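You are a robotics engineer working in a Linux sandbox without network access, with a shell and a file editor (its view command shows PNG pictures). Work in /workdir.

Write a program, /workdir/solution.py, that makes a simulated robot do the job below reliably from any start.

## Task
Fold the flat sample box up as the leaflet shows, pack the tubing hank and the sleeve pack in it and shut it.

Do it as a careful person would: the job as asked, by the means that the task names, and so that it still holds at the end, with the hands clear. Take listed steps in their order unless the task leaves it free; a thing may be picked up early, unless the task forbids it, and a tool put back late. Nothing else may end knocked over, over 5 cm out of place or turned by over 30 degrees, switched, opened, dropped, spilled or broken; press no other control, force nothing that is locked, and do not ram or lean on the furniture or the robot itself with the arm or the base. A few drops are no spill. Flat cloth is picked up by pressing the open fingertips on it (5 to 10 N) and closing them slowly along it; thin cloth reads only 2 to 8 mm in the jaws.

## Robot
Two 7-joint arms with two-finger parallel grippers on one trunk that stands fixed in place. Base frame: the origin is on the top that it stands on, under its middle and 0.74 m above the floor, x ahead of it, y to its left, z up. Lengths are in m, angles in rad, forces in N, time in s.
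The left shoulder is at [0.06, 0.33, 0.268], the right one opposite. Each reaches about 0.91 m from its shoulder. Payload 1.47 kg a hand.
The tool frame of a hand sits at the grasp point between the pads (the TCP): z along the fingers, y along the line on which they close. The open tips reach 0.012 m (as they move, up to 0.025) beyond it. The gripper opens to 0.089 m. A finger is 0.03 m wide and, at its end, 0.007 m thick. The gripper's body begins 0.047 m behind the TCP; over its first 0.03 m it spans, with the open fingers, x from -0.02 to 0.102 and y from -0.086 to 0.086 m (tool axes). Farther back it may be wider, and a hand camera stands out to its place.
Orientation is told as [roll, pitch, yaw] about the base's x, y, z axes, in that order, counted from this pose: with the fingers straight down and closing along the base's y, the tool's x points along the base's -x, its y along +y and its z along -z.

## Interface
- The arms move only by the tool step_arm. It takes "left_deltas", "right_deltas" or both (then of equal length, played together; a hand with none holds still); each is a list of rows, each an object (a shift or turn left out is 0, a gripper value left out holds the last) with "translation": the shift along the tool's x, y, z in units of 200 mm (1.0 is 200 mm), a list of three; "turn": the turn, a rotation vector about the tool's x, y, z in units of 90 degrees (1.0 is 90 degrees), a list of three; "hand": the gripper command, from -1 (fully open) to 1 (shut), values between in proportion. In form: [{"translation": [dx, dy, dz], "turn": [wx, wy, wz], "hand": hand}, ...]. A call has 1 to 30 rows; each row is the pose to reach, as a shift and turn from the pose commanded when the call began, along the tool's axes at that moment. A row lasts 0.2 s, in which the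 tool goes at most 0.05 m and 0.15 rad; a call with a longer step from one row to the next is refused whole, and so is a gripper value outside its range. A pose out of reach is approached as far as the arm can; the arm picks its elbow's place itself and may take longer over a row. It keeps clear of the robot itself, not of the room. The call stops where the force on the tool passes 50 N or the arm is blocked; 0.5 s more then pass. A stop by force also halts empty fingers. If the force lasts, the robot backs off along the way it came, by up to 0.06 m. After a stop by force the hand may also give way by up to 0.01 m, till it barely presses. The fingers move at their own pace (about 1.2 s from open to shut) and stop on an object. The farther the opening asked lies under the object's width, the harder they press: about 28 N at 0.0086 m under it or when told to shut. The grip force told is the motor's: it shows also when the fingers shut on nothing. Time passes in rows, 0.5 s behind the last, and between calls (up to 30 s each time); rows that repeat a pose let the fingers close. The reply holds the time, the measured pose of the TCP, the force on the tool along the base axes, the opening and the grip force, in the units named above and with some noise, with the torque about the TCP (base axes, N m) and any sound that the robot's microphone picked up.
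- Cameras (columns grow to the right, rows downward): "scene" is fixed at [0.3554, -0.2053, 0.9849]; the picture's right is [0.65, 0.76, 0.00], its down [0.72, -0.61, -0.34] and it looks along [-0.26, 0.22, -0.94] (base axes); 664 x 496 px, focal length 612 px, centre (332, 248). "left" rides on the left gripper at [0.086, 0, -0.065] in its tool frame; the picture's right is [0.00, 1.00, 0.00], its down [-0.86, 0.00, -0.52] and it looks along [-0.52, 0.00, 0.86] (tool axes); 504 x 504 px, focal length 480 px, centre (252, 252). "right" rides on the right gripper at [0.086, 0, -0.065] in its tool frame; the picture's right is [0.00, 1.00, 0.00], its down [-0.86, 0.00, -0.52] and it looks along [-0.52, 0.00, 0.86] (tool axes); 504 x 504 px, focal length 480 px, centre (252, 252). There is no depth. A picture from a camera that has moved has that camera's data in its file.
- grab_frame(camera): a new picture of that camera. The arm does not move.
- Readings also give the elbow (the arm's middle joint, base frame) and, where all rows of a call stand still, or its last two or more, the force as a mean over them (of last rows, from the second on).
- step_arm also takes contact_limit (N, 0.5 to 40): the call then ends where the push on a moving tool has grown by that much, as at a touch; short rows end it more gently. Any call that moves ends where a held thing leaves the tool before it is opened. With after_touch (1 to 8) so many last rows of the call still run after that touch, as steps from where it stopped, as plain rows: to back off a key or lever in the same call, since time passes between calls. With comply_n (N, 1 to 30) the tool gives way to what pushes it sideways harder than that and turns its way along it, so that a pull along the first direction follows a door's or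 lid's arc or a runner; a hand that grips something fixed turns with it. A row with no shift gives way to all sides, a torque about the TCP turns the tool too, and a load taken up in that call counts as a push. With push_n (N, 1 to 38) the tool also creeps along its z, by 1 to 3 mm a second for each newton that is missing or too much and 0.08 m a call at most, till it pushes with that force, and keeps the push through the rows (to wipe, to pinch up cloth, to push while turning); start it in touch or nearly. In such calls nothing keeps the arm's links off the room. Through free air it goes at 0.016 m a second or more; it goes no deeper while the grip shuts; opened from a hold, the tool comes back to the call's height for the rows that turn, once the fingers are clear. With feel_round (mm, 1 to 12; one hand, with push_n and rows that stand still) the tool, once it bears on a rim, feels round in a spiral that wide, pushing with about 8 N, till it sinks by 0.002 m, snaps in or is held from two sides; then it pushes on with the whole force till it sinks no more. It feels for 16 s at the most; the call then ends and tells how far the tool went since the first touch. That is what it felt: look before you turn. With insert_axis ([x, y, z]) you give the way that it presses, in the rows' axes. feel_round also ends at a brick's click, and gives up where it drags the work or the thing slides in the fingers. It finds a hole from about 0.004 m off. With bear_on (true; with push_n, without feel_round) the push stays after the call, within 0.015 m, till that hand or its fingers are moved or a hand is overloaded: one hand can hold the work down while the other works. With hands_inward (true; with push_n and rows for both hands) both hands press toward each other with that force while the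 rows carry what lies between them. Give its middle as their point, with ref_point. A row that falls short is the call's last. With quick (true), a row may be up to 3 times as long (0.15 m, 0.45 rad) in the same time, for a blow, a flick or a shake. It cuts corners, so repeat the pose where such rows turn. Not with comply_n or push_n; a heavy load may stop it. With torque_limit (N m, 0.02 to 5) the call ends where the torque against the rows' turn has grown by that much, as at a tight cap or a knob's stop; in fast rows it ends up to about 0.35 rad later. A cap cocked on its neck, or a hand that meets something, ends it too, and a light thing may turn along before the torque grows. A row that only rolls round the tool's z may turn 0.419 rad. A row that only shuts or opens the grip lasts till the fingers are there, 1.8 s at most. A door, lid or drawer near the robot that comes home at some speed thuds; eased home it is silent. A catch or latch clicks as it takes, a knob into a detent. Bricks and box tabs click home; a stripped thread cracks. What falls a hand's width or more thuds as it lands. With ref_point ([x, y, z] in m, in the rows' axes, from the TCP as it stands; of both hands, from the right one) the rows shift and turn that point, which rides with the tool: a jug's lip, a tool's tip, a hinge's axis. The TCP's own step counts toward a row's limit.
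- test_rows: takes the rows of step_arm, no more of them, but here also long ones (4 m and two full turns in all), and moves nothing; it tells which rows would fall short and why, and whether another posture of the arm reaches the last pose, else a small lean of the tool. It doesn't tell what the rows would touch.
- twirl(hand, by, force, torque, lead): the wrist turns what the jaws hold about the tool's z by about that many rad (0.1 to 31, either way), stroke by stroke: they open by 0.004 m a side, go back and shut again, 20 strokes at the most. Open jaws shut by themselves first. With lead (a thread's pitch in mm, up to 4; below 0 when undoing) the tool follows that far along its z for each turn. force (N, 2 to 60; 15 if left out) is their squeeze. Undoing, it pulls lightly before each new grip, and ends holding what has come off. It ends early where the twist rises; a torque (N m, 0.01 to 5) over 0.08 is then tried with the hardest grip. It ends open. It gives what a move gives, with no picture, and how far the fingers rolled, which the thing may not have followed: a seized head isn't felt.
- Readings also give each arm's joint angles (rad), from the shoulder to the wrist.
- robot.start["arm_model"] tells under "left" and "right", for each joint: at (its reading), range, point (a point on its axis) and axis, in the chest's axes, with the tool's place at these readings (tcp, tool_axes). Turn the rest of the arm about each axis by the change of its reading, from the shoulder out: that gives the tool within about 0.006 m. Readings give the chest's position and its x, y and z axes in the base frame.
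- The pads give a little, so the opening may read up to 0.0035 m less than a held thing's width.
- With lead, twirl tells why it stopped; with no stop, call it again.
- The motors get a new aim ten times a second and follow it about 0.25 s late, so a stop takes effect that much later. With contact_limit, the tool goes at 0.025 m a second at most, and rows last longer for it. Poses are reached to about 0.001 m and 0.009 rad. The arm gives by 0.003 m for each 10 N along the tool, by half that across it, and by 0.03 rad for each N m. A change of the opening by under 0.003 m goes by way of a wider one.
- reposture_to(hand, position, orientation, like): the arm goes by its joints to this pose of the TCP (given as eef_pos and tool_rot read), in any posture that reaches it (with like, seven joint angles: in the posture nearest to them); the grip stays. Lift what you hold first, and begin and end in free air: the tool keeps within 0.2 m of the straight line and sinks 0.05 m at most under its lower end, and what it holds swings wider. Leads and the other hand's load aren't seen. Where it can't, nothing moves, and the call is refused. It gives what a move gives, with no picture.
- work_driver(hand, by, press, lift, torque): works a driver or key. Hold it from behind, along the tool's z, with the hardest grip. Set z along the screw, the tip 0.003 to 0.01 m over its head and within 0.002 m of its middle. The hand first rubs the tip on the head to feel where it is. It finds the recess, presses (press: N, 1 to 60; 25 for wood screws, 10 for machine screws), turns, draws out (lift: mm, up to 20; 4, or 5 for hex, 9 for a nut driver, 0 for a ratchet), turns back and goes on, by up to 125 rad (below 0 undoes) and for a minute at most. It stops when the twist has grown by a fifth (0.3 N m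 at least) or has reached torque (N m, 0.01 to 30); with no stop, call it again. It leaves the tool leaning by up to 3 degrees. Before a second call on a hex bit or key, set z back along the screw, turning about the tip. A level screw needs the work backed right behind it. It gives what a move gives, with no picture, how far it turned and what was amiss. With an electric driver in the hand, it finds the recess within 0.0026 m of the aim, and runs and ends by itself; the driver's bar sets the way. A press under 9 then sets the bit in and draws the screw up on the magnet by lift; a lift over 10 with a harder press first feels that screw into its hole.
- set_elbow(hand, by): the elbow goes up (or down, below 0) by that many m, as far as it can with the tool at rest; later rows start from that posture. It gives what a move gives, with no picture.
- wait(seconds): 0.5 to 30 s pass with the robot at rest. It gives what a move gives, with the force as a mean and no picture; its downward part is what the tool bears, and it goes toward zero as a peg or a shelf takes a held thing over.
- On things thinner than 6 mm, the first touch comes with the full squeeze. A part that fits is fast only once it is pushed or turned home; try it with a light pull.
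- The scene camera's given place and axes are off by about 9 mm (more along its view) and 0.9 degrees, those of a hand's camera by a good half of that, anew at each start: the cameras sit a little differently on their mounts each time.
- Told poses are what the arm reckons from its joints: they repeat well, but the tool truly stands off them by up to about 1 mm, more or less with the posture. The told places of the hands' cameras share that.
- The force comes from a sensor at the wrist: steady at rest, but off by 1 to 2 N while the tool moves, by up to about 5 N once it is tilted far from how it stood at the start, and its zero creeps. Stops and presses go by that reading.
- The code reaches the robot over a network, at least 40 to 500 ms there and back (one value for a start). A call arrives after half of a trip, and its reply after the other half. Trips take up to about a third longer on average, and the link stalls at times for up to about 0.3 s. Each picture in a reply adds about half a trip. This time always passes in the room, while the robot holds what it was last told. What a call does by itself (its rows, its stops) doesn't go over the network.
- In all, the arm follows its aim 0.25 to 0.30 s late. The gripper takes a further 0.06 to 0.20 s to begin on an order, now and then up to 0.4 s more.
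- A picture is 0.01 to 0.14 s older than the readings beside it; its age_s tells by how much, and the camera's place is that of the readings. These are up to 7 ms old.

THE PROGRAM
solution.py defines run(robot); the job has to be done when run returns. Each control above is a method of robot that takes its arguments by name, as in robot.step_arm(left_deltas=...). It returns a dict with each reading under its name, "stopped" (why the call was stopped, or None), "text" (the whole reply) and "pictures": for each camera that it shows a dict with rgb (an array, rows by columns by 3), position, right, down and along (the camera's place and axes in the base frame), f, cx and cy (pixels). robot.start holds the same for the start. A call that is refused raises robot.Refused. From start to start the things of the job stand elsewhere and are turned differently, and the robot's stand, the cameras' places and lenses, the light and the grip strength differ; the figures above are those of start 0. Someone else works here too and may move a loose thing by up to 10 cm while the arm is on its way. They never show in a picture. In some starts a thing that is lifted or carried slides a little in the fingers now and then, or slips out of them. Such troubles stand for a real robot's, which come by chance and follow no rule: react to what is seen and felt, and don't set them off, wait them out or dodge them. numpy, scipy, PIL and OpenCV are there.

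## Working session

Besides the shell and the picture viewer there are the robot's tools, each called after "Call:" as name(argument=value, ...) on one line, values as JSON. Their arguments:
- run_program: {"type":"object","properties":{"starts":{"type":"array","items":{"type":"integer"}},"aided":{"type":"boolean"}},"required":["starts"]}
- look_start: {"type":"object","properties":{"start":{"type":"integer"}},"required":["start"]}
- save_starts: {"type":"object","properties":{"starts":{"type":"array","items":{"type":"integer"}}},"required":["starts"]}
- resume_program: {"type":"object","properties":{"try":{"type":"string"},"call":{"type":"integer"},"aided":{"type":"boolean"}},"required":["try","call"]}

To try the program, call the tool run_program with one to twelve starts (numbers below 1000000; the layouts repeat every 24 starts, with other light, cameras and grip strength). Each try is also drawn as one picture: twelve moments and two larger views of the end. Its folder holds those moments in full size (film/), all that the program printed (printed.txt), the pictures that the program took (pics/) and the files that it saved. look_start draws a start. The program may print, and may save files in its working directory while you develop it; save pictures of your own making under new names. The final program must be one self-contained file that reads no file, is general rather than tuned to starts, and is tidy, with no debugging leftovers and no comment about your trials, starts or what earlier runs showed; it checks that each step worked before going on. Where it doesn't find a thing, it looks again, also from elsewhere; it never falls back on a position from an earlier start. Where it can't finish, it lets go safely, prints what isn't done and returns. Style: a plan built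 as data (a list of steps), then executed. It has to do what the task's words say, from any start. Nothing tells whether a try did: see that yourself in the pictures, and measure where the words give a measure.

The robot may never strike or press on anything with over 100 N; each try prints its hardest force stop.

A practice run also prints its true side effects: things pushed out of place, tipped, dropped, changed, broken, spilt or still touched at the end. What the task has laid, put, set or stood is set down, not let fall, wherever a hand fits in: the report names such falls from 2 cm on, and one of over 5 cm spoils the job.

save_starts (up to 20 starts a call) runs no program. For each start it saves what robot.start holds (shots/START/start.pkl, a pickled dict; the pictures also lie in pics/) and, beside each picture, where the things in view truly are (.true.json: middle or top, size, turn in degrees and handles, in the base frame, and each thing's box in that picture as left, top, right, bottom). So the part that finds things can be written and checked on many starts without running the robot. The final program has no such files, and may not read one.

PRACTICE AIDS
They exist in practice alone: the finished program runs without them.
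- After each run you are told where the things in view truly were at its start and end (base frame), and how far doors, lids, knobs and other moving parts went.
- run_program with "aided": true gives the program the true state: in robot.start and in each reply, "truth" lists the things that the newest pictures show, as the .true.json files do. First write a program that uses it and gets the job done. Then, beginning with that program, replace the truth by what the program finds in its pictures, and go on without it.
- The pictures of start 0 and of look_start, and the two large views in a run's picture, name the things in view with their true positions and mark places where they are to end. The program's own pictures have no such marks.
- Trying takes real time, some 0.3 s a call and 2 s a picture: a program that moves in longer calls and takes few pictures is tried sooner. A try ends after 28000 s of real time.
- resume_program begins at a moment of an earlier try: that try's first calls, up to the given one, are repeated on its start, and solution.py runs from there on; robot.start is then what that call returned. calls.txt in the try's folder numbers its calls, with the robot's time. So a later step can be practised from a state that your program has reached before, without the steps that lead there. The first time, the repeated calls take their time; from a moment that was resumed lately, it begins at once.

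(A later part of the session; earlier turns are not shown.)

```bash
cd /workdir; ls dev; wc -l dev/*.py
```

```text
base.py
c1.py
chk.py
core.py
dbg.py
e1.py
e2.py
e3.py
e4.py
fold.py
kin.py
last.sh
lib1.py
mk.sh
model.py
mont.py
ortho.py
s1.py
sum.sh
x1.py
x10.py
x11.py
x12.py
x13.py
x14.py
x15.py
x16.py
x17.py
x18.py
x19.py
x2.py
x3.py
x4.py
x5.py
x6.py
x7.py
x8.py
x9.py
  118 dev/base.py
   10 dev/c1.py
   64 dev/chk.py
  260 dev/core.py
   44 dev/dbg.py
   16 dev/e1.py
   28 dev/e2.py
    9 dev/e3.py
   12 dev/e4.py
  298 dev/fold.py
   26 dev/kin.py
   46 dev/lib1.py
   52 dev/model.py
    9 dev/mont.py
   12 dev/ortho.py
    9 dev/s1.py
   51 dev/x1.py
   16 dev/x10.py
   13 dev/x11.py
   12 dev/x12.py
    8 dev/x13.py
   10 dev/x14.py
   22 dev/x15.py
   37 dev/x16.py
   13 dev/x17.py
   17 dev/x18.py
  101 dev/x19.py
   22 dev/x2.py
   27 dev/x3.py
   32 dev/x4.py
   15 dev/x5.py
   15 dev/x6.py
   27 dev/x7.py
   24 dev/x8.py
   29 dev/x9.py
 1504 total
```

```bash
cd /workdir; cat dev/core.py dev/model.py
```

```text
import itertools
import math
import re
from dataclasses import dataclass, replace

import cv2
import numpy as np
from scipy.spatial.transform import Rotation

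# ---------------------------------------------------------------- geometry (mm, degrees)

DOWN = np.diag([-1.0, 1.0, -1.0])   # tool axes with the fingers straight down
TIP = 24.5                          # the shut fingertips, beyond the TCP
WRIST = 271                         # the wrist, behind them
SHOULDER = {'left': np.array([60.0, 330, 268]), 'right': np.array([60.0, -330, 268])}
FULL_GAP = 88.7
UP = np.array([0.0, 0.0, 1.0])
HANDS = ('left', 'right')
OTHER = {'left': 'right', 'right': 'left'}
JOINT_GIVE = 1.3                    # mrad per newton metre
TOOL_GIVE = np.diag([0.1, 0.18, 0.22])   # mm per newton


def sin(a):
    return math.sin(math.radians(a))


def cos(a):
    return math.cos(math.radians(a))


def wrap(a):
    return (a + 180) % 360 - 180


def azimuth(v):
    return math.degrees(math.atan2(v[1], v[0]))


def heading(az):
    return np.array([cos(az), sin(az), 0.0])


def turn(axis, a):
    return Rotation.from_euler(axis, a, degrees=True).as_matrix()


def rotvec(matrix):
    return Rotation.from_matrix(matrix).as_rotvec()


def attitude(cam, lean=0, to=0):
    """Tool axes: the camera's side faces azimuth cam, then the wrist leans toward azimuth to."""
    return turn('z', to) @ turn('y', lean) @ turn('z', cam + 180 - to) @ DOWN


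@dataclass(frozen=True)
class Way:
    """A waypoint of the shut fingertips; step is the travel per row, wait the rows spent there."""
    tip: np.ndarray
    axes: np.ndarray
    step: float = 40
    gap: float = None
    wait: int = 0

    def shifted(self, by, **changes):
        return replace(self, tip=self.tip + by, **changes)


@dataclass(frozen=True)
class Frame:
    """A place on the table."""
    x: float = 0
    y: float = 0
    yaw: float = 0

    @property
    def axes(self):
        return turn('z', self.yaw)

    def to_base(self, p):
        return np.asarray(p, float) @ self.axes.T + [self.x, self.y, 0]

    def to_local(self, p):
        return (np.asarray(p, float) - [self.x, self.y, 0]) @ self.axes

    def moved(self, x=0, y=0, yaw=0):
        return Frame(*self.to_base([x, y, 0])[:2], self.yaw + yaw)

    def way(self, tip, axes, **options):
        return Way(self.to_base(tip), self.axes @ axes, **options)


class Failed(Exception):
    """A step did not work."""


# ---------------------------------------------------------------- where the hands can go

COLUMNS = [(0, 0, 47, 0, 90), (0, 0, 22, 0, 900), (42, 0, 32, 85, 120), (-50, 0, 36, 85, 135),   # x, y, radius, foot, top
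           (60, 330, 64, 0, 400), (60, -330, 64, 0, 400)]


def hand_balls(gap):
    """Balls that enclose the hand: x, y, z along the tool's axes from the fingertips, and radius."""
    return np.array([(0, s * y, z, r) for s in (1, -1) for y, z, r in (
        (gap / 2, -20, 18), (33 + 0.38 * gap, -78, 22), (20, -135, 40))]
        + [(84, 0, -104, 27), (-42, 0, -122, 26), (0, 0, -200, 46), (0, 0, -WRIST, 50)])


def leeway(hand, way, gap=0):
    """Roughly how many mm a pose lies inside what the arm can do and clear of the robot's own parts and the table."""
    wrist = way.tip - WRIST * way.axes[:, 2]
    reach = wrist - SHOULDER[hand]
    forearm = reach - 297 * UP
    balls = hand_balls(gap)
    places, radii = way.tip + balls[:, :3] @ way.axes.T, balls[:, 3]
    slack = [np.linalg.norm(reach) - 203, 640 - np.linalg.norm(reach), np.hypot(*wrist[:2]) - 105,
             2 * (160 - abs(wrap(azimuth(reach) - azimuth(way.axes[:, 0])))),
             4 * (math.degrees(math.acos(forearm @ way.axes[:, 2] / np.linalg.norm(forearm))) - 14),
             3 * (places[:, 2] - radii - 4)[balls[:, 2] < -50].min()]
    for x, y, radius, foot, top in COLUMNS:
        aside = np.hypot(places[:, 0] - x, places[:, 1] - y) - radius
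        beyond = np.maximum(np.maximum(foot - places[:, 2], places[:, 2] - top), 0)
        slack.append((np.hypot(np.maximum(aside, 0), beyond) - radii).min())
    return min(slack)


def round_shoulder(hand, start, end, count=6):
    """Waypoints on an arc round the shoulder, along which the tool only turns about the vertical."""
    a, b = (start.tip - SHOULDER[hand]), (end.tip - SHOULDER[hand])
    sweep = wrap(azimuth(b) - azimuth(a))
    spin = sweep + wrap(azimuth(end.axes[:, 0]) - azimuth(b)) - wrap(azimuth(start.axes[:, 0]) - azimuth(a))
    return [Way(SHOULDER[hand] + heading(azimuth(a) + t * sweep) * ((1 - t) * np.hypot(*a[:2]) + t * np.hypot(*b[:2]))
                + UP * ((1 - t) * a[2] + t * b[2]), turn('z', t * spin) @ start.axes, step=25)
            for t in np.linspace(0, 1, count + 1)]


# ---------------------------------------------------------------- the arms

class Arms:
    """Plays waypoints on the robot and keeps track of what it was last told."""

    def __init__(self, robot):
        self.robot = robot
        self.reply = robot.start
        self.models = robot.start.get('arm_model') or MODELS
        self.aim = {hand: self.measured(hand) for hand in HANDS}
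        self.zero = {hand: np.zeros(3) for hand in HANDS}
        self.order = dict.fromkeys(HANDS)
        self.sounds = ''

    def measured(self, hand):
        axes = Rotation.from_euler('xyz', self.reply[hand + '_tool_rot']).as_matrix() @ DOWN
        return Way(1000 * np.array(self.reply[hand + '_eef_pos']) + TIP * axes[:, 2], axes)

    def force(self, hand):
        return np.array(self.reply.get(hand + '_mean force', self.reply[hand + '_force'])) - self.zero[hand]

    def tare(self, hand):
        self.zero[hand] = self.zero[hand] + self.force(hand)

    def gap(self, hand):
        return 1000 * self.reply[hand + '_finger_gap']

    @staticmethod
    def between(start, ways):
        """One waypoint per row."""
        out = []
        for way in ways:
            spin = rotvec(start.axes.T @ way.axes)
            count = max(1, math.ceil(np.linalg.norm(way.tip - start.tip) / way.step),
                        math.ceil(np.linalg.norm(spin) / 0.14))
            for k in range(1, count + 1):
                axes = start.axes @ Rotation.from_rotvec(spin * k / count).as_matrix()
                out.append(Way(start.tip + (way.tip - start.tip) * k / count, axes, gap=way.gap))
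            out += [out[-1]] * way.wait
            start = way
        return out

    def rows(self, hand, ways):
        start, out = self.aim[hand], []
        for way in ways:
            shift = way.tip - TIP * way.axes[:, 2] - start.tip + TIP * start.axes[:, 2]
            out.append({'translation': (start.axes.T @ shift / 200).tolist(),
                        'turn': (rotvec(start.axes.T @ way.axes) / (math.pi / 2)).tolist()})
            if way.gap not in (None, self.order[hand]):   # the same order again would open the fingers for a moment
                self.order[hand] = way.gap
                out[-1]['hand'] = float(np.clip(1 - 2 * way.gap / FULL_GAP, -1, 1))
        return out

    def go(self, paths, holding=False, **options):
        """Plays {hand: waypoints}. Returns False where a contact_limit ended the move."""
        paths = {hand: self.between(self.aim[hand], ways) for hand, ways in paths.items()}
        count = max(map(len, paths.values()))
        paths = {hand: ways + ways[-1:] * (count - len(ways)) for hand, ways in paths.items()}
        self.sounds = ''
        done = 0
        while done < count:
            part = {hand: ways[done:done + 30] for hand, ways in paths.items()}
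            self.reply = self.robot.step_arm(
                **{hand + '_deltas': self.rows(hand, ways) for hand, ways in part.items()}, **options)
            self.sounds += self.reply['text']
            self.aim.update({hand: ways[-1] for hand, ways in part.items()})
            DBG(self, paths)  # DEV
            stopped = self.reply['stopped'] or ('out of reach' in self.reply['text'] and 'out of reach')
            if stopped:
                meant, self.aim = self.aim, {hand: self.measured(hand) for hand in HANDS}
                for hand in paths:
                    if abs(self.gap(hand) - (self.order[hand] or 0)) > 6:
                        self.order[hand] = None
                if 'left the tool' in stopped and not holding:
                    # A finger that slides off the card counts as losing a hold: take the move up again.
                    row = int(re.search(r'row (\d+)', stopped).group(1))
                    for hand in set(HANDS) - set(paths):
                        self.go({hand: [replace(meant[hand], gap=None, step=4, wait=1)]})
                    return self.go({hand: ways[done + row - 1:] for hand, ways in paths.items()}, **options)
                if 'contact_limit' in options and self.reply['stopped']:
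                    return False
                raise Failed('a move fell short: ' + stopped)
            done += 30
        return True

    def swing(self, hand, way):
        """Goes there by the joints, through free air, and ends with the elbow up and the wrist unflipped."""
        side = 1 if hand == 'right' else -1
        reach = way.tip - WRIST * way.axes[:, 2] - SHOULDER[hand]
        facing, camera = azimuth(reach), azimuth(way.axes[:, 0])
        like = [side * facing / 3, -15, side * facing * 2 / 3, 150, 0, 40, side * wrap(facing - camera)]
        self.reply = self.robot.reposture_to(
            hand=hand, position=((way.tip - TIP * way.axes[:, 2]) / 1000).tolist(), like=np.radians(like).tolist(),
            orientation=Rotation.from_matrix(way.axes @ DOWN.T).as_euler('xyz').tolist())
        self.aim[hand] = self.measured(hand)
        DBG(self, [hand], q=True)  # DEV

    def give(self, hand):
        """The matrix by which the fingertips yield to a force, in the arm's present posture."""
        model, tool = self.models[hand], self.aim[hand].axes
        tip = self.measured(hand).tip / 1000 - self.reply['chest position']
        axes, shift, levers = np.eye(3), np.zeros(3), []
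        for point, axis, by in zip(model['point'], model['axis'], np.subtract(self.reply[hand + '_joint angles'], model['at'])):
            levers.append(np.cross(axes @ axis, tip - axes @ point - shift))
            bend = Rotation.from_rotvec(np.multiply(axis, by)).as_matrix()
            axes, shift = axes @ bend, shift + axes @ (point - bend @ point)
        return JOINT_GIVE * np.transpose(levers) @ levers + tool @ TOOL_GIVE @ tool.T

    def press(self, wanted):
        """Shifts the hands, which are in touch or nearly, till each feels its force: {hand: force}."""
        for _ in range(8):
            paths = {}
            for hand, force in wanted.items():
                under = max(0, -0.5 - self.measured(hand).tip[2])   # beyond its edge, the table is only imagined
                miss = self.force(hand) + 3 * under * UP - force
                if np.linalg.norm(miss) > 1.8 + 0.08 * np.linalg.norm(force):
                    by = self.give(hand) @ miss
                    paths[hand] = [self.aim[hand].shifted(by * min(0.9, 12 / np.linalg.norm(by)), step=3, gap=None, wait=2)]
            if not paths:
                return
            self.go(paths)
        raise Failed('the fingers found nothing firm to bear on')


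# ---------------------------------------------------------------- the box

def mirrored(half):
    return half + [(-x, y) for x, y in reversed(half)]


def blank_panels():
    """name: (parent, a point of the crease, the way the panel runs from it, outline), all as the blank lies flat.

    The box's x runs along the front wall, its y from the front wall to the lid, from the middle of the floor."""
    panels = {
        'floor': (None, None, None, mirrored([(81.5, -64), (81.5, 64)])),
        'front wall': ('floor', (0, -64), (0, -1), mirrored([(83, -64), (83, -103.2)])),
        'wall top': ('front wall', (0, -103.2), (0, -1), mirrored([(83, -103.2), (83, -110.1)])),
        'inner wall': ('wall top', (0, -110.1), (0, -1), mirrored([(79, -110.1), (76, -146.5)])),
        'back wall': ('floor', (0, 64), (0, 1), mirrored([(81.5, 64), (81.5, 103)])),
        'lid': ('back wall', (0, 103), (0, 1), mirrored([(77, 103), (77, 221)])),
        'flap': ('lid', (0, 221), (0, 1), mirrored([(70, 221), (70, 239), (60, 251.5)])),
    }
    for s, side in ((1, 'right'), (-1, 'left')):
        def flip(points):
            return [(s * x, y) for x, y in points]
        panels[side + ' side'] = ('floor', (s * 81.5, 0), (s, 0),
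                                  flip([(81.5, -60.7), (120.5, -60.7), (120.5, 60.7), (81.5, 60.7)]))
        panels[side + ' front ear'] = (side + ' side', (0, -60.7), (0, -1),
                                       flip([(84, -60.7), (119.5, -60.7), (119.5, -90), (108.5, -110), (84, -110)]))
        panels[side + ' back ear'] = (side + ' side', (0, 60.7), (0, 1),
                                      flip([(84, 60.7), (119.5, 60.7), (119.5, 86), (108.5, 105.5), (84, 105.5)]))
        panels[side + ' wing'] = ('lid', (s * 77, 0), (s, 0),
                                  flip([(77, 109), (90, 114), (101, 126), (107, 143), (107, 202), (77, 213)]))
    return panels


PANELS = blank_panels()


def panel_pose(name, angles):
    """The turn and shift that take a panel from the flat blank to its place, given the creases' angles."""
    parent, point, runs, _ = PANELS[name]
    if parent is None:
        return np.eye(3), np.zeros(3)
    axes, shift = panel_pose(parent, angles)
    pivot = np.array([*point, 1.5])
    fold = Rotation.from_rotvec(np.cross([*runs, 0], [0, 0, 1]) * math.radians(angles.get(name, 0))).as_matrix()
    return axes @ fold, shift + axes @ (pivot - fold @ pivot)


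def on_panel(name, angles, points):
    axes, shift = panel_pose(name, angles)
    return np.asarray(points, float) @ axes.T + shift
```

```bash
cd /workdir; cat dev/fold.py
```

```text
def finger_reach(axes, direction):
    """How far the shut fingers stand out from their middle in that direction."""
    x, y, _ = np.abs(direction @ axes)
    return max(15.5 * x + 6.5 * y, 8 * x + 12.5 * y)


def finger_drop(axes):
    """How far the lowest corner of the shut fingertips lies under their middle."""
    return 15.5 * abs(axes[2, 0]) + 6.5 * abs(axes[2, 1])


HAND_AT = {1: 'left', -1: 'right'}   # the hand that works at the box's +x and -x side
HOLD = 33                            # the force that holds the blank down
SIDES_PLACE = Frame(225, 0, 90)
LID_PLACE = Frame(225, -60, 0)


HANK, PACK = 'tubing hank', 'sleeve pack'


@dataclass(frozen=True)
class Grip:
    """How a thing is taken, in its own frame: where, with which side of the hand toward its x, and how wide it is there."""
    y: float
    cam: float
    width: float
    opening: float

    def way(self, place, lean, rise=0, **options):
        axes = attitude(self.cam, lean, self.cam)
        return place.way([0, self.y, 2 + 15.5 * abs(sin(lean)) + rise], axes, **options)


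BY_WALL = [Grip(30.5, cam, 22, 37) for cam in (0, 180)]
CROSSWISE = [Grip(0, cam, 40, 64) for cam in (0, 180)]
LENGTHWISE = [Grip(0, cam, 70, 88) for cam in (90, -90)]


def plan_carry(sources, goals, grips, allowed=lambda way: True):
    """The hand, grip, lean, source and goal that leave the arm the most leeway all the way."""
    best = (0, None)
    hand = 'left' if sources[0].y > 0 else 'right'
    for lean, grip, source in itertools.product((0, 10, 20, 28, 34, -15, -30), grips, sources):
        cost, start = abs(lean) / 2 + grip.width / 10, grip.way(source, lean)
        first = min(leeway(hand, start, grip.opening), leeway(hand, start.shifted(70 * UP), grip.opening), 30)
        for goal in goals if 30 + first - cost > best[0] and first > 0 else ():
            end = grip.way(goal, lean)
            least = min(first, *[leeway(hand, way, grip.width) for way in round_shoulder(hand, start, end)])
            merit = 30 + least - cost
            if least > 0 and merit > best[0] and allowed(end):
                best = (merit, (hand, grip, lean, source, goal))
    if best[1] is None:
        raise Failed('no hand can take it there')
    return best[1]


class Job:
    def __init__(self, robot):
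        self.robot = robot
        self.arms = Arms(robot)
        self.box = None
        D.job = self  # DEV

    def go(self, hand, *ways, **options):
        return self.arms.go({hand: list(ways)}, **options)

    def at(self, tip, axes, **options):
        return self.box.way(tip, axes, **options)

    def above(self, hand, z, **options):
        aim = self.arms.aim[hand]
        return Way(np.array([*aim.tip[:2], z]), aim.axes, **options)

    def travel(self, hand, way, z=150):
        """Rises, swings over to a place and stays above it."""
        self.go(hand, self.above(hand, max(z, self.arms.aim[hand].tip[2]), gap=way.gap))
        self.arms.swing(hand, replace(way, tip=np.array([*way.tip[:2], max(z, way.tip[2])])))

    def hold_down(self, hand, xy, axes, az=0, brace=8, newtons=HOLD, over=75):
        low = 3 + finger_drop(axes)
        self.go(hand, self.at([*xy, over], axes, gap=0), self.at([*xy, low + 4], axes, wait=2))
        self.arms.tare(hand)
        self.go(hand, self.at([*xy, low - 3], axes, step=2, wait=1))
        self.arms.press({hand: newtons * UP - brace * self.box.axes @ heading(az)})

    def ease(self, hand):
        """Halves the force with which a finger presses."""
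        aim = self.arms.aim[hand]
        self.go(hand, aim.shifted((self.arms.measured(hand).tip - aim.tip) / 2, step=3))

    def let_go(self, hand, z=75):
        """Takes the strain off a finger that presses, without dragging the card, and lifts it."""
        now = self.arms.measured(hand)
        self.go(hand, Way(now.tip + UP, self.arms.aim[hand].axes, step=4), Way(np.array([*now.tip[:2], z]), self.arms.aim[hand].axes))

    def beside(self, az, hinge, along, axes):
        """Waypoints for fingers that face the panel whose crease lies at distance hinge toward azimuth az.

        They are given by the distance of the fingers from the crease and their height over the table."""
        out = heading(az)
        offset = out * (hinge + finger_reach(axes, out)) + heading(az + 90) * along + UP * finger_drop(axes)
        return lambda u, z, **options: self.at(offset + out * u + UP * z, axes, **options)

    def lift_edge(self, hand, az, hinge, length, along, axes, push=16, clear=7):
        """Bears on the cut edge of a flat panel and takes it up by friction, till its crease is broken."""
        at, outward = self.beside(az, hinge, along, axes), self.box.axes @ heading(az)
        self.go(hand, at(length + clear, 70, gap=0), at(length + clear, 8), at(length + clear, 2.5, step=3, wait=2))
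        self.arms.tare(hand)
        self.go(hand, at(length + 7, 2.5, step=8), at(length + 7, -1, step=1), at(length + 2, -1, step=4), at(length - 2, -1, step=2, wait=2))
        self.arms.press({hand: push * outward + 3 * UP, OTHER[hand]: (7 + 1.6 * push) * UP - push / 2 * outward})
        start = self.arms.aim[hand]
        self.go(hand, *[start.shifted(length * ((cos(a) - 1) * outward + sin(a) * UP), step=4) for a in range(3, 52, 3)])
        if np.linalg.norm(self.arms.force(hand)) < 1.8:
            raise Failed('the finger slid off the edge')

    @staticmethod
    def off_edge(at, length):
        return at(length * cos(50) + 4, length * sin(50) + 3, step=5), at(length + 7, length * sin(50) + 3, step=15)

    def push_over(self, hand, az, hinge, length, along, axes, angle):
        """Gets behind a panel that stands up a little and pushes it over to that angle."""
        at, arm = self.beside(az, hinge, along, axes), 0.8 * length
        ways = [*self.off_edge(at, length), at(length + 7, 5, step=20), at(length - 2, 5, step=10)]
        for a in range(25, 91, 13):
            ways.append(at(length * cos(a) + 1.5 * sin(a) - 4 + a / 30, np.clip(length * sin(a) - 9, 5, arm), step=8))
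        for a in np.arange(angle, 95, -9)[::-1]:
            ways.append(at(arm * cos(a) + 1.5 * sin(a) - 1.5, 1.5 + arm * sin(a) - 1.5 * cos(a), step=6 if a < 140 else 1))
        self.go(hand, *ways[:-1], replace(ways[-1], wait=4))
        if np.linalg.norm(self.arms.force(hand)) < 2:
            raise Failed('the finger slid off the panel')
        self.go(hand, at(5, arm + 3, step=15), at(length - 5, arm + 3, step=15), at(length, 70))

    def fold_ear(self, hand, side, end, axes, angle, start=-62):
        def at(a, z=5.5, step=15):
            normal = np.array([side * cos(a), end * sin(a), 0])
            return self.at(np.array([side * 81.5, end * 60.7, z]) + 28 * np.array([-side * sin(a), end * cos(a), 0])
                           + normal * (1.5 + finger_reach(axes, normal)), axes, step=step, gap=0)

        self.go(hand, at(start, 65, 40), *map(at, range(start, angle, 15)), replace(at(angle, step=5), wait=3),
                *map(at, (150, 120, 90, 70)), at(70, 65, 30))

    def slide_box(self, hand, goal, lift=0):
        """Takes the gripped box to a new place."""
        start, aim = self.box, self.arms.aim[hand]
        tip, axes = start.to_local(aim.tip), start.axes.T @ aim.axes
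        count = int(abs(goal.yaw - start.yaw) / 7) + 1
        places = np.linspace([start.x, start.y, start.yaw], [goal.x, goal.y, goal.yaw], count + 1)[1:]
        self.box = goal
        self.go(hand, *[Frame(*p).way(tip + lift * UP, axes, step=15) for p in places], goal.way(tip, axes, step=10))

    def crease_ear(self):
        anvil, lifter = attitude(-90, 35, 180), attitude(-90, 35, 0)
        self.arms.go({'right': [self.at([80, -35, 75], anvil, gap=0)], 'left': [self.at([120, -135, 75], lifter, gap=0)]})
        self.hold_down('right', (102, -35), anvil, -90, 4, 20, over=30)
        self.lift_edge('left', -90, 60.7, 49.3, 92, lifter, 8)
        self.go('left', *self.off_edge(self.beside(-90, 60.7, 92, lifter), 49.3), self.at([130, -140, 70], lifter))
        self.let_go('right', 20)
        self.go('right', self.at([-60, -60, 80], attitude(-90, 20, 180)))

    def slide_by_ear(self, goal):
        axes = attitude(0, 42, -90)

        def grip(u, back=0, **options):
            return self.at([101, -60.7 - u * cos(48) - back, 1.5 + u * sin(48)], axes, **options)

        self.go('left', grip(80, 25, gap=30), grip(26, 38), grip(26, step=8, wait=1))
        self.go('left', grip(26, gap=0))
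        self.slide_box('left', goal.moved(y=-11))
        self.go('left', grip(26, gap=30))
        self.go('left', grip(26, 30, step=12), grip(90, 20))
        self.box = goal

    def flatten_ear(self):
        axes = attitude(0)
        self.go('left', self.at([101, -99, 70], axes, gap=0), self.at([101, -99, 30], axes, wait=2),
                self.at([101, -99, 2.5], axes, step=4, wait=3), self.at([101, -99, 70], axes, step=25))

    def raise_side(self, side):
        hand, az = HAND_AT[side], 90 - 90 * side
        self.travel(OTHER[hand], self.at([-side * 26, 20, 0], attitude(90 + 115 * side, 30, 90 + 115 * side), gap=0), 110)
        self.travel(hand, self.at([side * 145, 20, 0], attitude(az - side * 15), gap=0), 110)
        self.hold_down(OTHER[hand], (-side * 26, 20), attitude(90 + 115 * side, 30, 90 + 115 * side), az)
        self.lift_edge(hand, az, 81.5, 39, side * 20, attitude(az - side * 15))
        self.ease(OTHER[hand])
        self.push_over(hand, az, 81.5, 39, side * 20, attitude(az - side * 15), 164)

    def fold_ears(self, side):
        hand, axes = HAND_AT[side], attitude(90 - 90 * side)
        self.fold_ear(hand, side, 1, axes, 180)
        self.fold_ear(hand, side, -1, axes, 180)
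        see(self, hand)  # DEV
        self.go(hand, *[self.at([side * x, 0, z], axes, **options) for x, z, options in (
            (120, 65, {}), (120, 33, {}), (108, 33, {'step': 10}), (96.5, 33, {'step': 3, 'wait': 3}))])
        self.go(hand, self.at([side * 106, 0, 33], axes, step=3), self.at([side * 115, 0, 70], axes))

    def raise_front_wall(self):
        axes = attitude(-75)
        self.lift_edge('right', -90, 103.2, 43.3, 0, axes)
        self.push_over('right', -90, 103.2, 43.3, 0, axes, 115)
        self.lift_edge('right', -90, 64, 40.7, 0, axes, clear=32)
        at = self.beside(-90, 64, 0, axes)
        self.go('right', at(2, 30, step=3, wait=2), at(50, 30, step=12), at(60, 60))

    def fold_wing(self, side, angle):
        hand, az = HAND_AT[-side], 90 - 90 * side
        self.hold_down(OTHER[hand], (-side * 26, 172), attitude(az + 180, 28, az + 180), az)
        self.lift_edge(hand, az, 77, 30, side * 172, attitude(az + side * 15))
        self.ease(OTHER[hand])
        self.push_over(hand, az, 77, 30, side * 172, attitude(az + side * 15), angle)

    def fold_flap(self, angle):
        self.hold_down('right', (25, 130), attitude(0, 28, -90), 90)
        self.lift_edge('left', 90, 221, 30.5, -25, attitude(75))
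        self.ease('right')
        self.push_over('left', 90, 221, 30.5, -25, attitude(75), angle)

    def roll_in(self, gap=29):
        """Takes the front wall between the open jaws, stands it up and pinches the inner wall down."""
        def at(y, z, lean, **options):
            middle = np.array([-10, y + gap / 2 * cos(lean), z + gap / 2 * sin(lean)])
            return self.at(middle, attitude(0, lean, -90), gap=gap, **options)

        self.go('right', at(-150, 50, 55), at(-135, 28, 55), at(-110, 26, 55, step=10), at(-67, 27, 55, step=4, wait=2))
        self.go('right', at(-66.5, 24, 42, step=2), at(-66, 20, 33, step=2), at(-65.5, 15, 15, step=2), at(-66, 14, 0, step=2, wait=2))
        see(self, 'right')  # DEV
        self.go('right', at(-67, 9, 0, step=1.5), at(-67, 2, 0, step=1.5, wait=2))
        see(self, 'right')  # DEV
        for gap, y in ((19, -57.5), (12, -60), (6, -60.5), (0, -60.5)):
            self.go('right', self.at([-10, y, 3.5], attitude(0), gap=gap, step=1.5, wait=4))
        seated = self.arms.gap('right') < 12
        self.box = self.box.moved(y=self.box.to_local(self.arms.measured('right').tip)[1] + 61)
        self.go('right', self.at([-10, -61, 3.5], attitude(0), gap=36 if seated else 88))
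        self.go('right', self.at([-10, -61, 80], attitude(0), step=12))
        if not seated:
            raise Failed('the inner wall did not go down')

    def press_tabs(self):
        axes = attitude(0)
        self.go('right', self.at([-10, -58, 60], axes, gap=0, wait=3), self.at([-10, -58, 47], axes, step=4, wait=2))
        self.arms.tare('right')
        self.go('right', self.at([-10, -58, 35], axes, step=1, wait=2))
        self.go('right', self.at([-10, -58, 70], axes, step=10))

    def slide_by_wall(self, *goals):
        def grip(z, **options):
            return self.at([-10, -60.5, z], attitude(0), **options)

        self.go('right', grip(70, gap=26), grip(14, step=10))
        self.go('right', grip(14, gap=0))
        for goal in goals:
            self.slide_box('right', goal)
        self.go('right', grip(14, gap=26))
        self.go('right', grip(80, step=15))

    def on_flap(self, back, up=9, pull=0, **options):
        """Jaws round the flap, with the back wall at that angle."""
        return self.at(on_panel('lid', {'back wall': back}, [25, 220.5 + pull, up]), attitude(0, back, -90), **options)

    def behind_lid(self, back, lid, lean=20, below=25, x=40, **options):
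        """Shut fingers against the lid's outside, that far from its front edge."""
        axes, angles = attitude(90, lean, 90), {'back wall': back, 'lid': lid}
        if back + lid + lean < 90:
            edge = on_panel('lid', angles, [x, 222, 0])
            corner = edge + min(below, (edge[2] - 3 - 31 * sin(lean)) / cos(lean)) * axes[:, 2]
        else:
            corner = on_panel('lid', angles, [x, 222 - below, 0])
        return self.at(corner + 15.5 * axes[:, 0], axes, **options)

    def raise_back_wall(self, lid):
        self.hold_down('right', (20, -8), attitude(-90, 20, -90), 90, 0, 22)
        self.go('left', self.on_flap(0, 60, 4, gap=36), self.on_flap(0, 9, 4, step=15))
        self.go('left', self.on_flap(0, gap=0, step=1, wait=4))
        self.go('left', *[self.on_flap(a, pull=min(2.5, a / 4), step=10) for a in range(2, 43, 4)])
        see(self, 'right')  # DEV
        self.go('left', *[self.on_flap(a, step=15) for a in range(40, 15, -4)])
        self.go('left', self.on_flap(16, 9, 3, gap=36, step=1, wait=3))
        start = self.behind_lid(7, 0, gap=0).shifted(self.box.axes @ [0, 8, 0])
        self.go('left', self.on_flap(16, 55, 3, step=15), start.shifted(85 * UP))
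        see(self, 'right')  # DEV
        self.go('left', start, *[self.behind_lid(a, 0, step=12) for a in range(10, 91, 5)], *[self.behind_lid(90, a, step=8) for a in range(6, lid + 1, 5)])
        see(self, 'right')  # DEV
        self.go('left', *[self.behind_lid(a, 0, step=20) for a in range(90, 24, -10)])

    def carry(self, sources, goals, grips, floor=0, clear=14, allowed=lambda way: True):
        hand, grip, lean, source, goal = plan_carry(sources, goals, grips, allowed)
        log('NOTE carry', hand, grip, lean, source.yaw, goal.yaw)  # DEV
        self.travel(hand, grip.way(source, lean, gap=grip.opening), 120)
        self.go(hand, grip.way(source, lean, 40), grip.way(source, lean, step=10, wait=1))
        self.arms.tare(hand)
        self.go(hand, grip.way(source, lean, gap=grip.width - 7))
        self.go(hand, grip.way(source, lean, clear, step=8, wait=4), holding=True)
        self.go(hand, *round_shoulder(hand, grip.way(source, lean, clear), grip.way(goal, lean, clear)), holding=True)
        self.go(hand, grip.way(goal, lean, floor + 6, step=12), grip.way(goal, lean, floor + 0.5, step=3, wait=1), holding=True)
        self.go(hand, grip.way(goal, lean, floor + 0.5, gap=grip.width + 9))
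        self.go(hand, grip.way(goal, lean, 100, step=15))
        return hand
```

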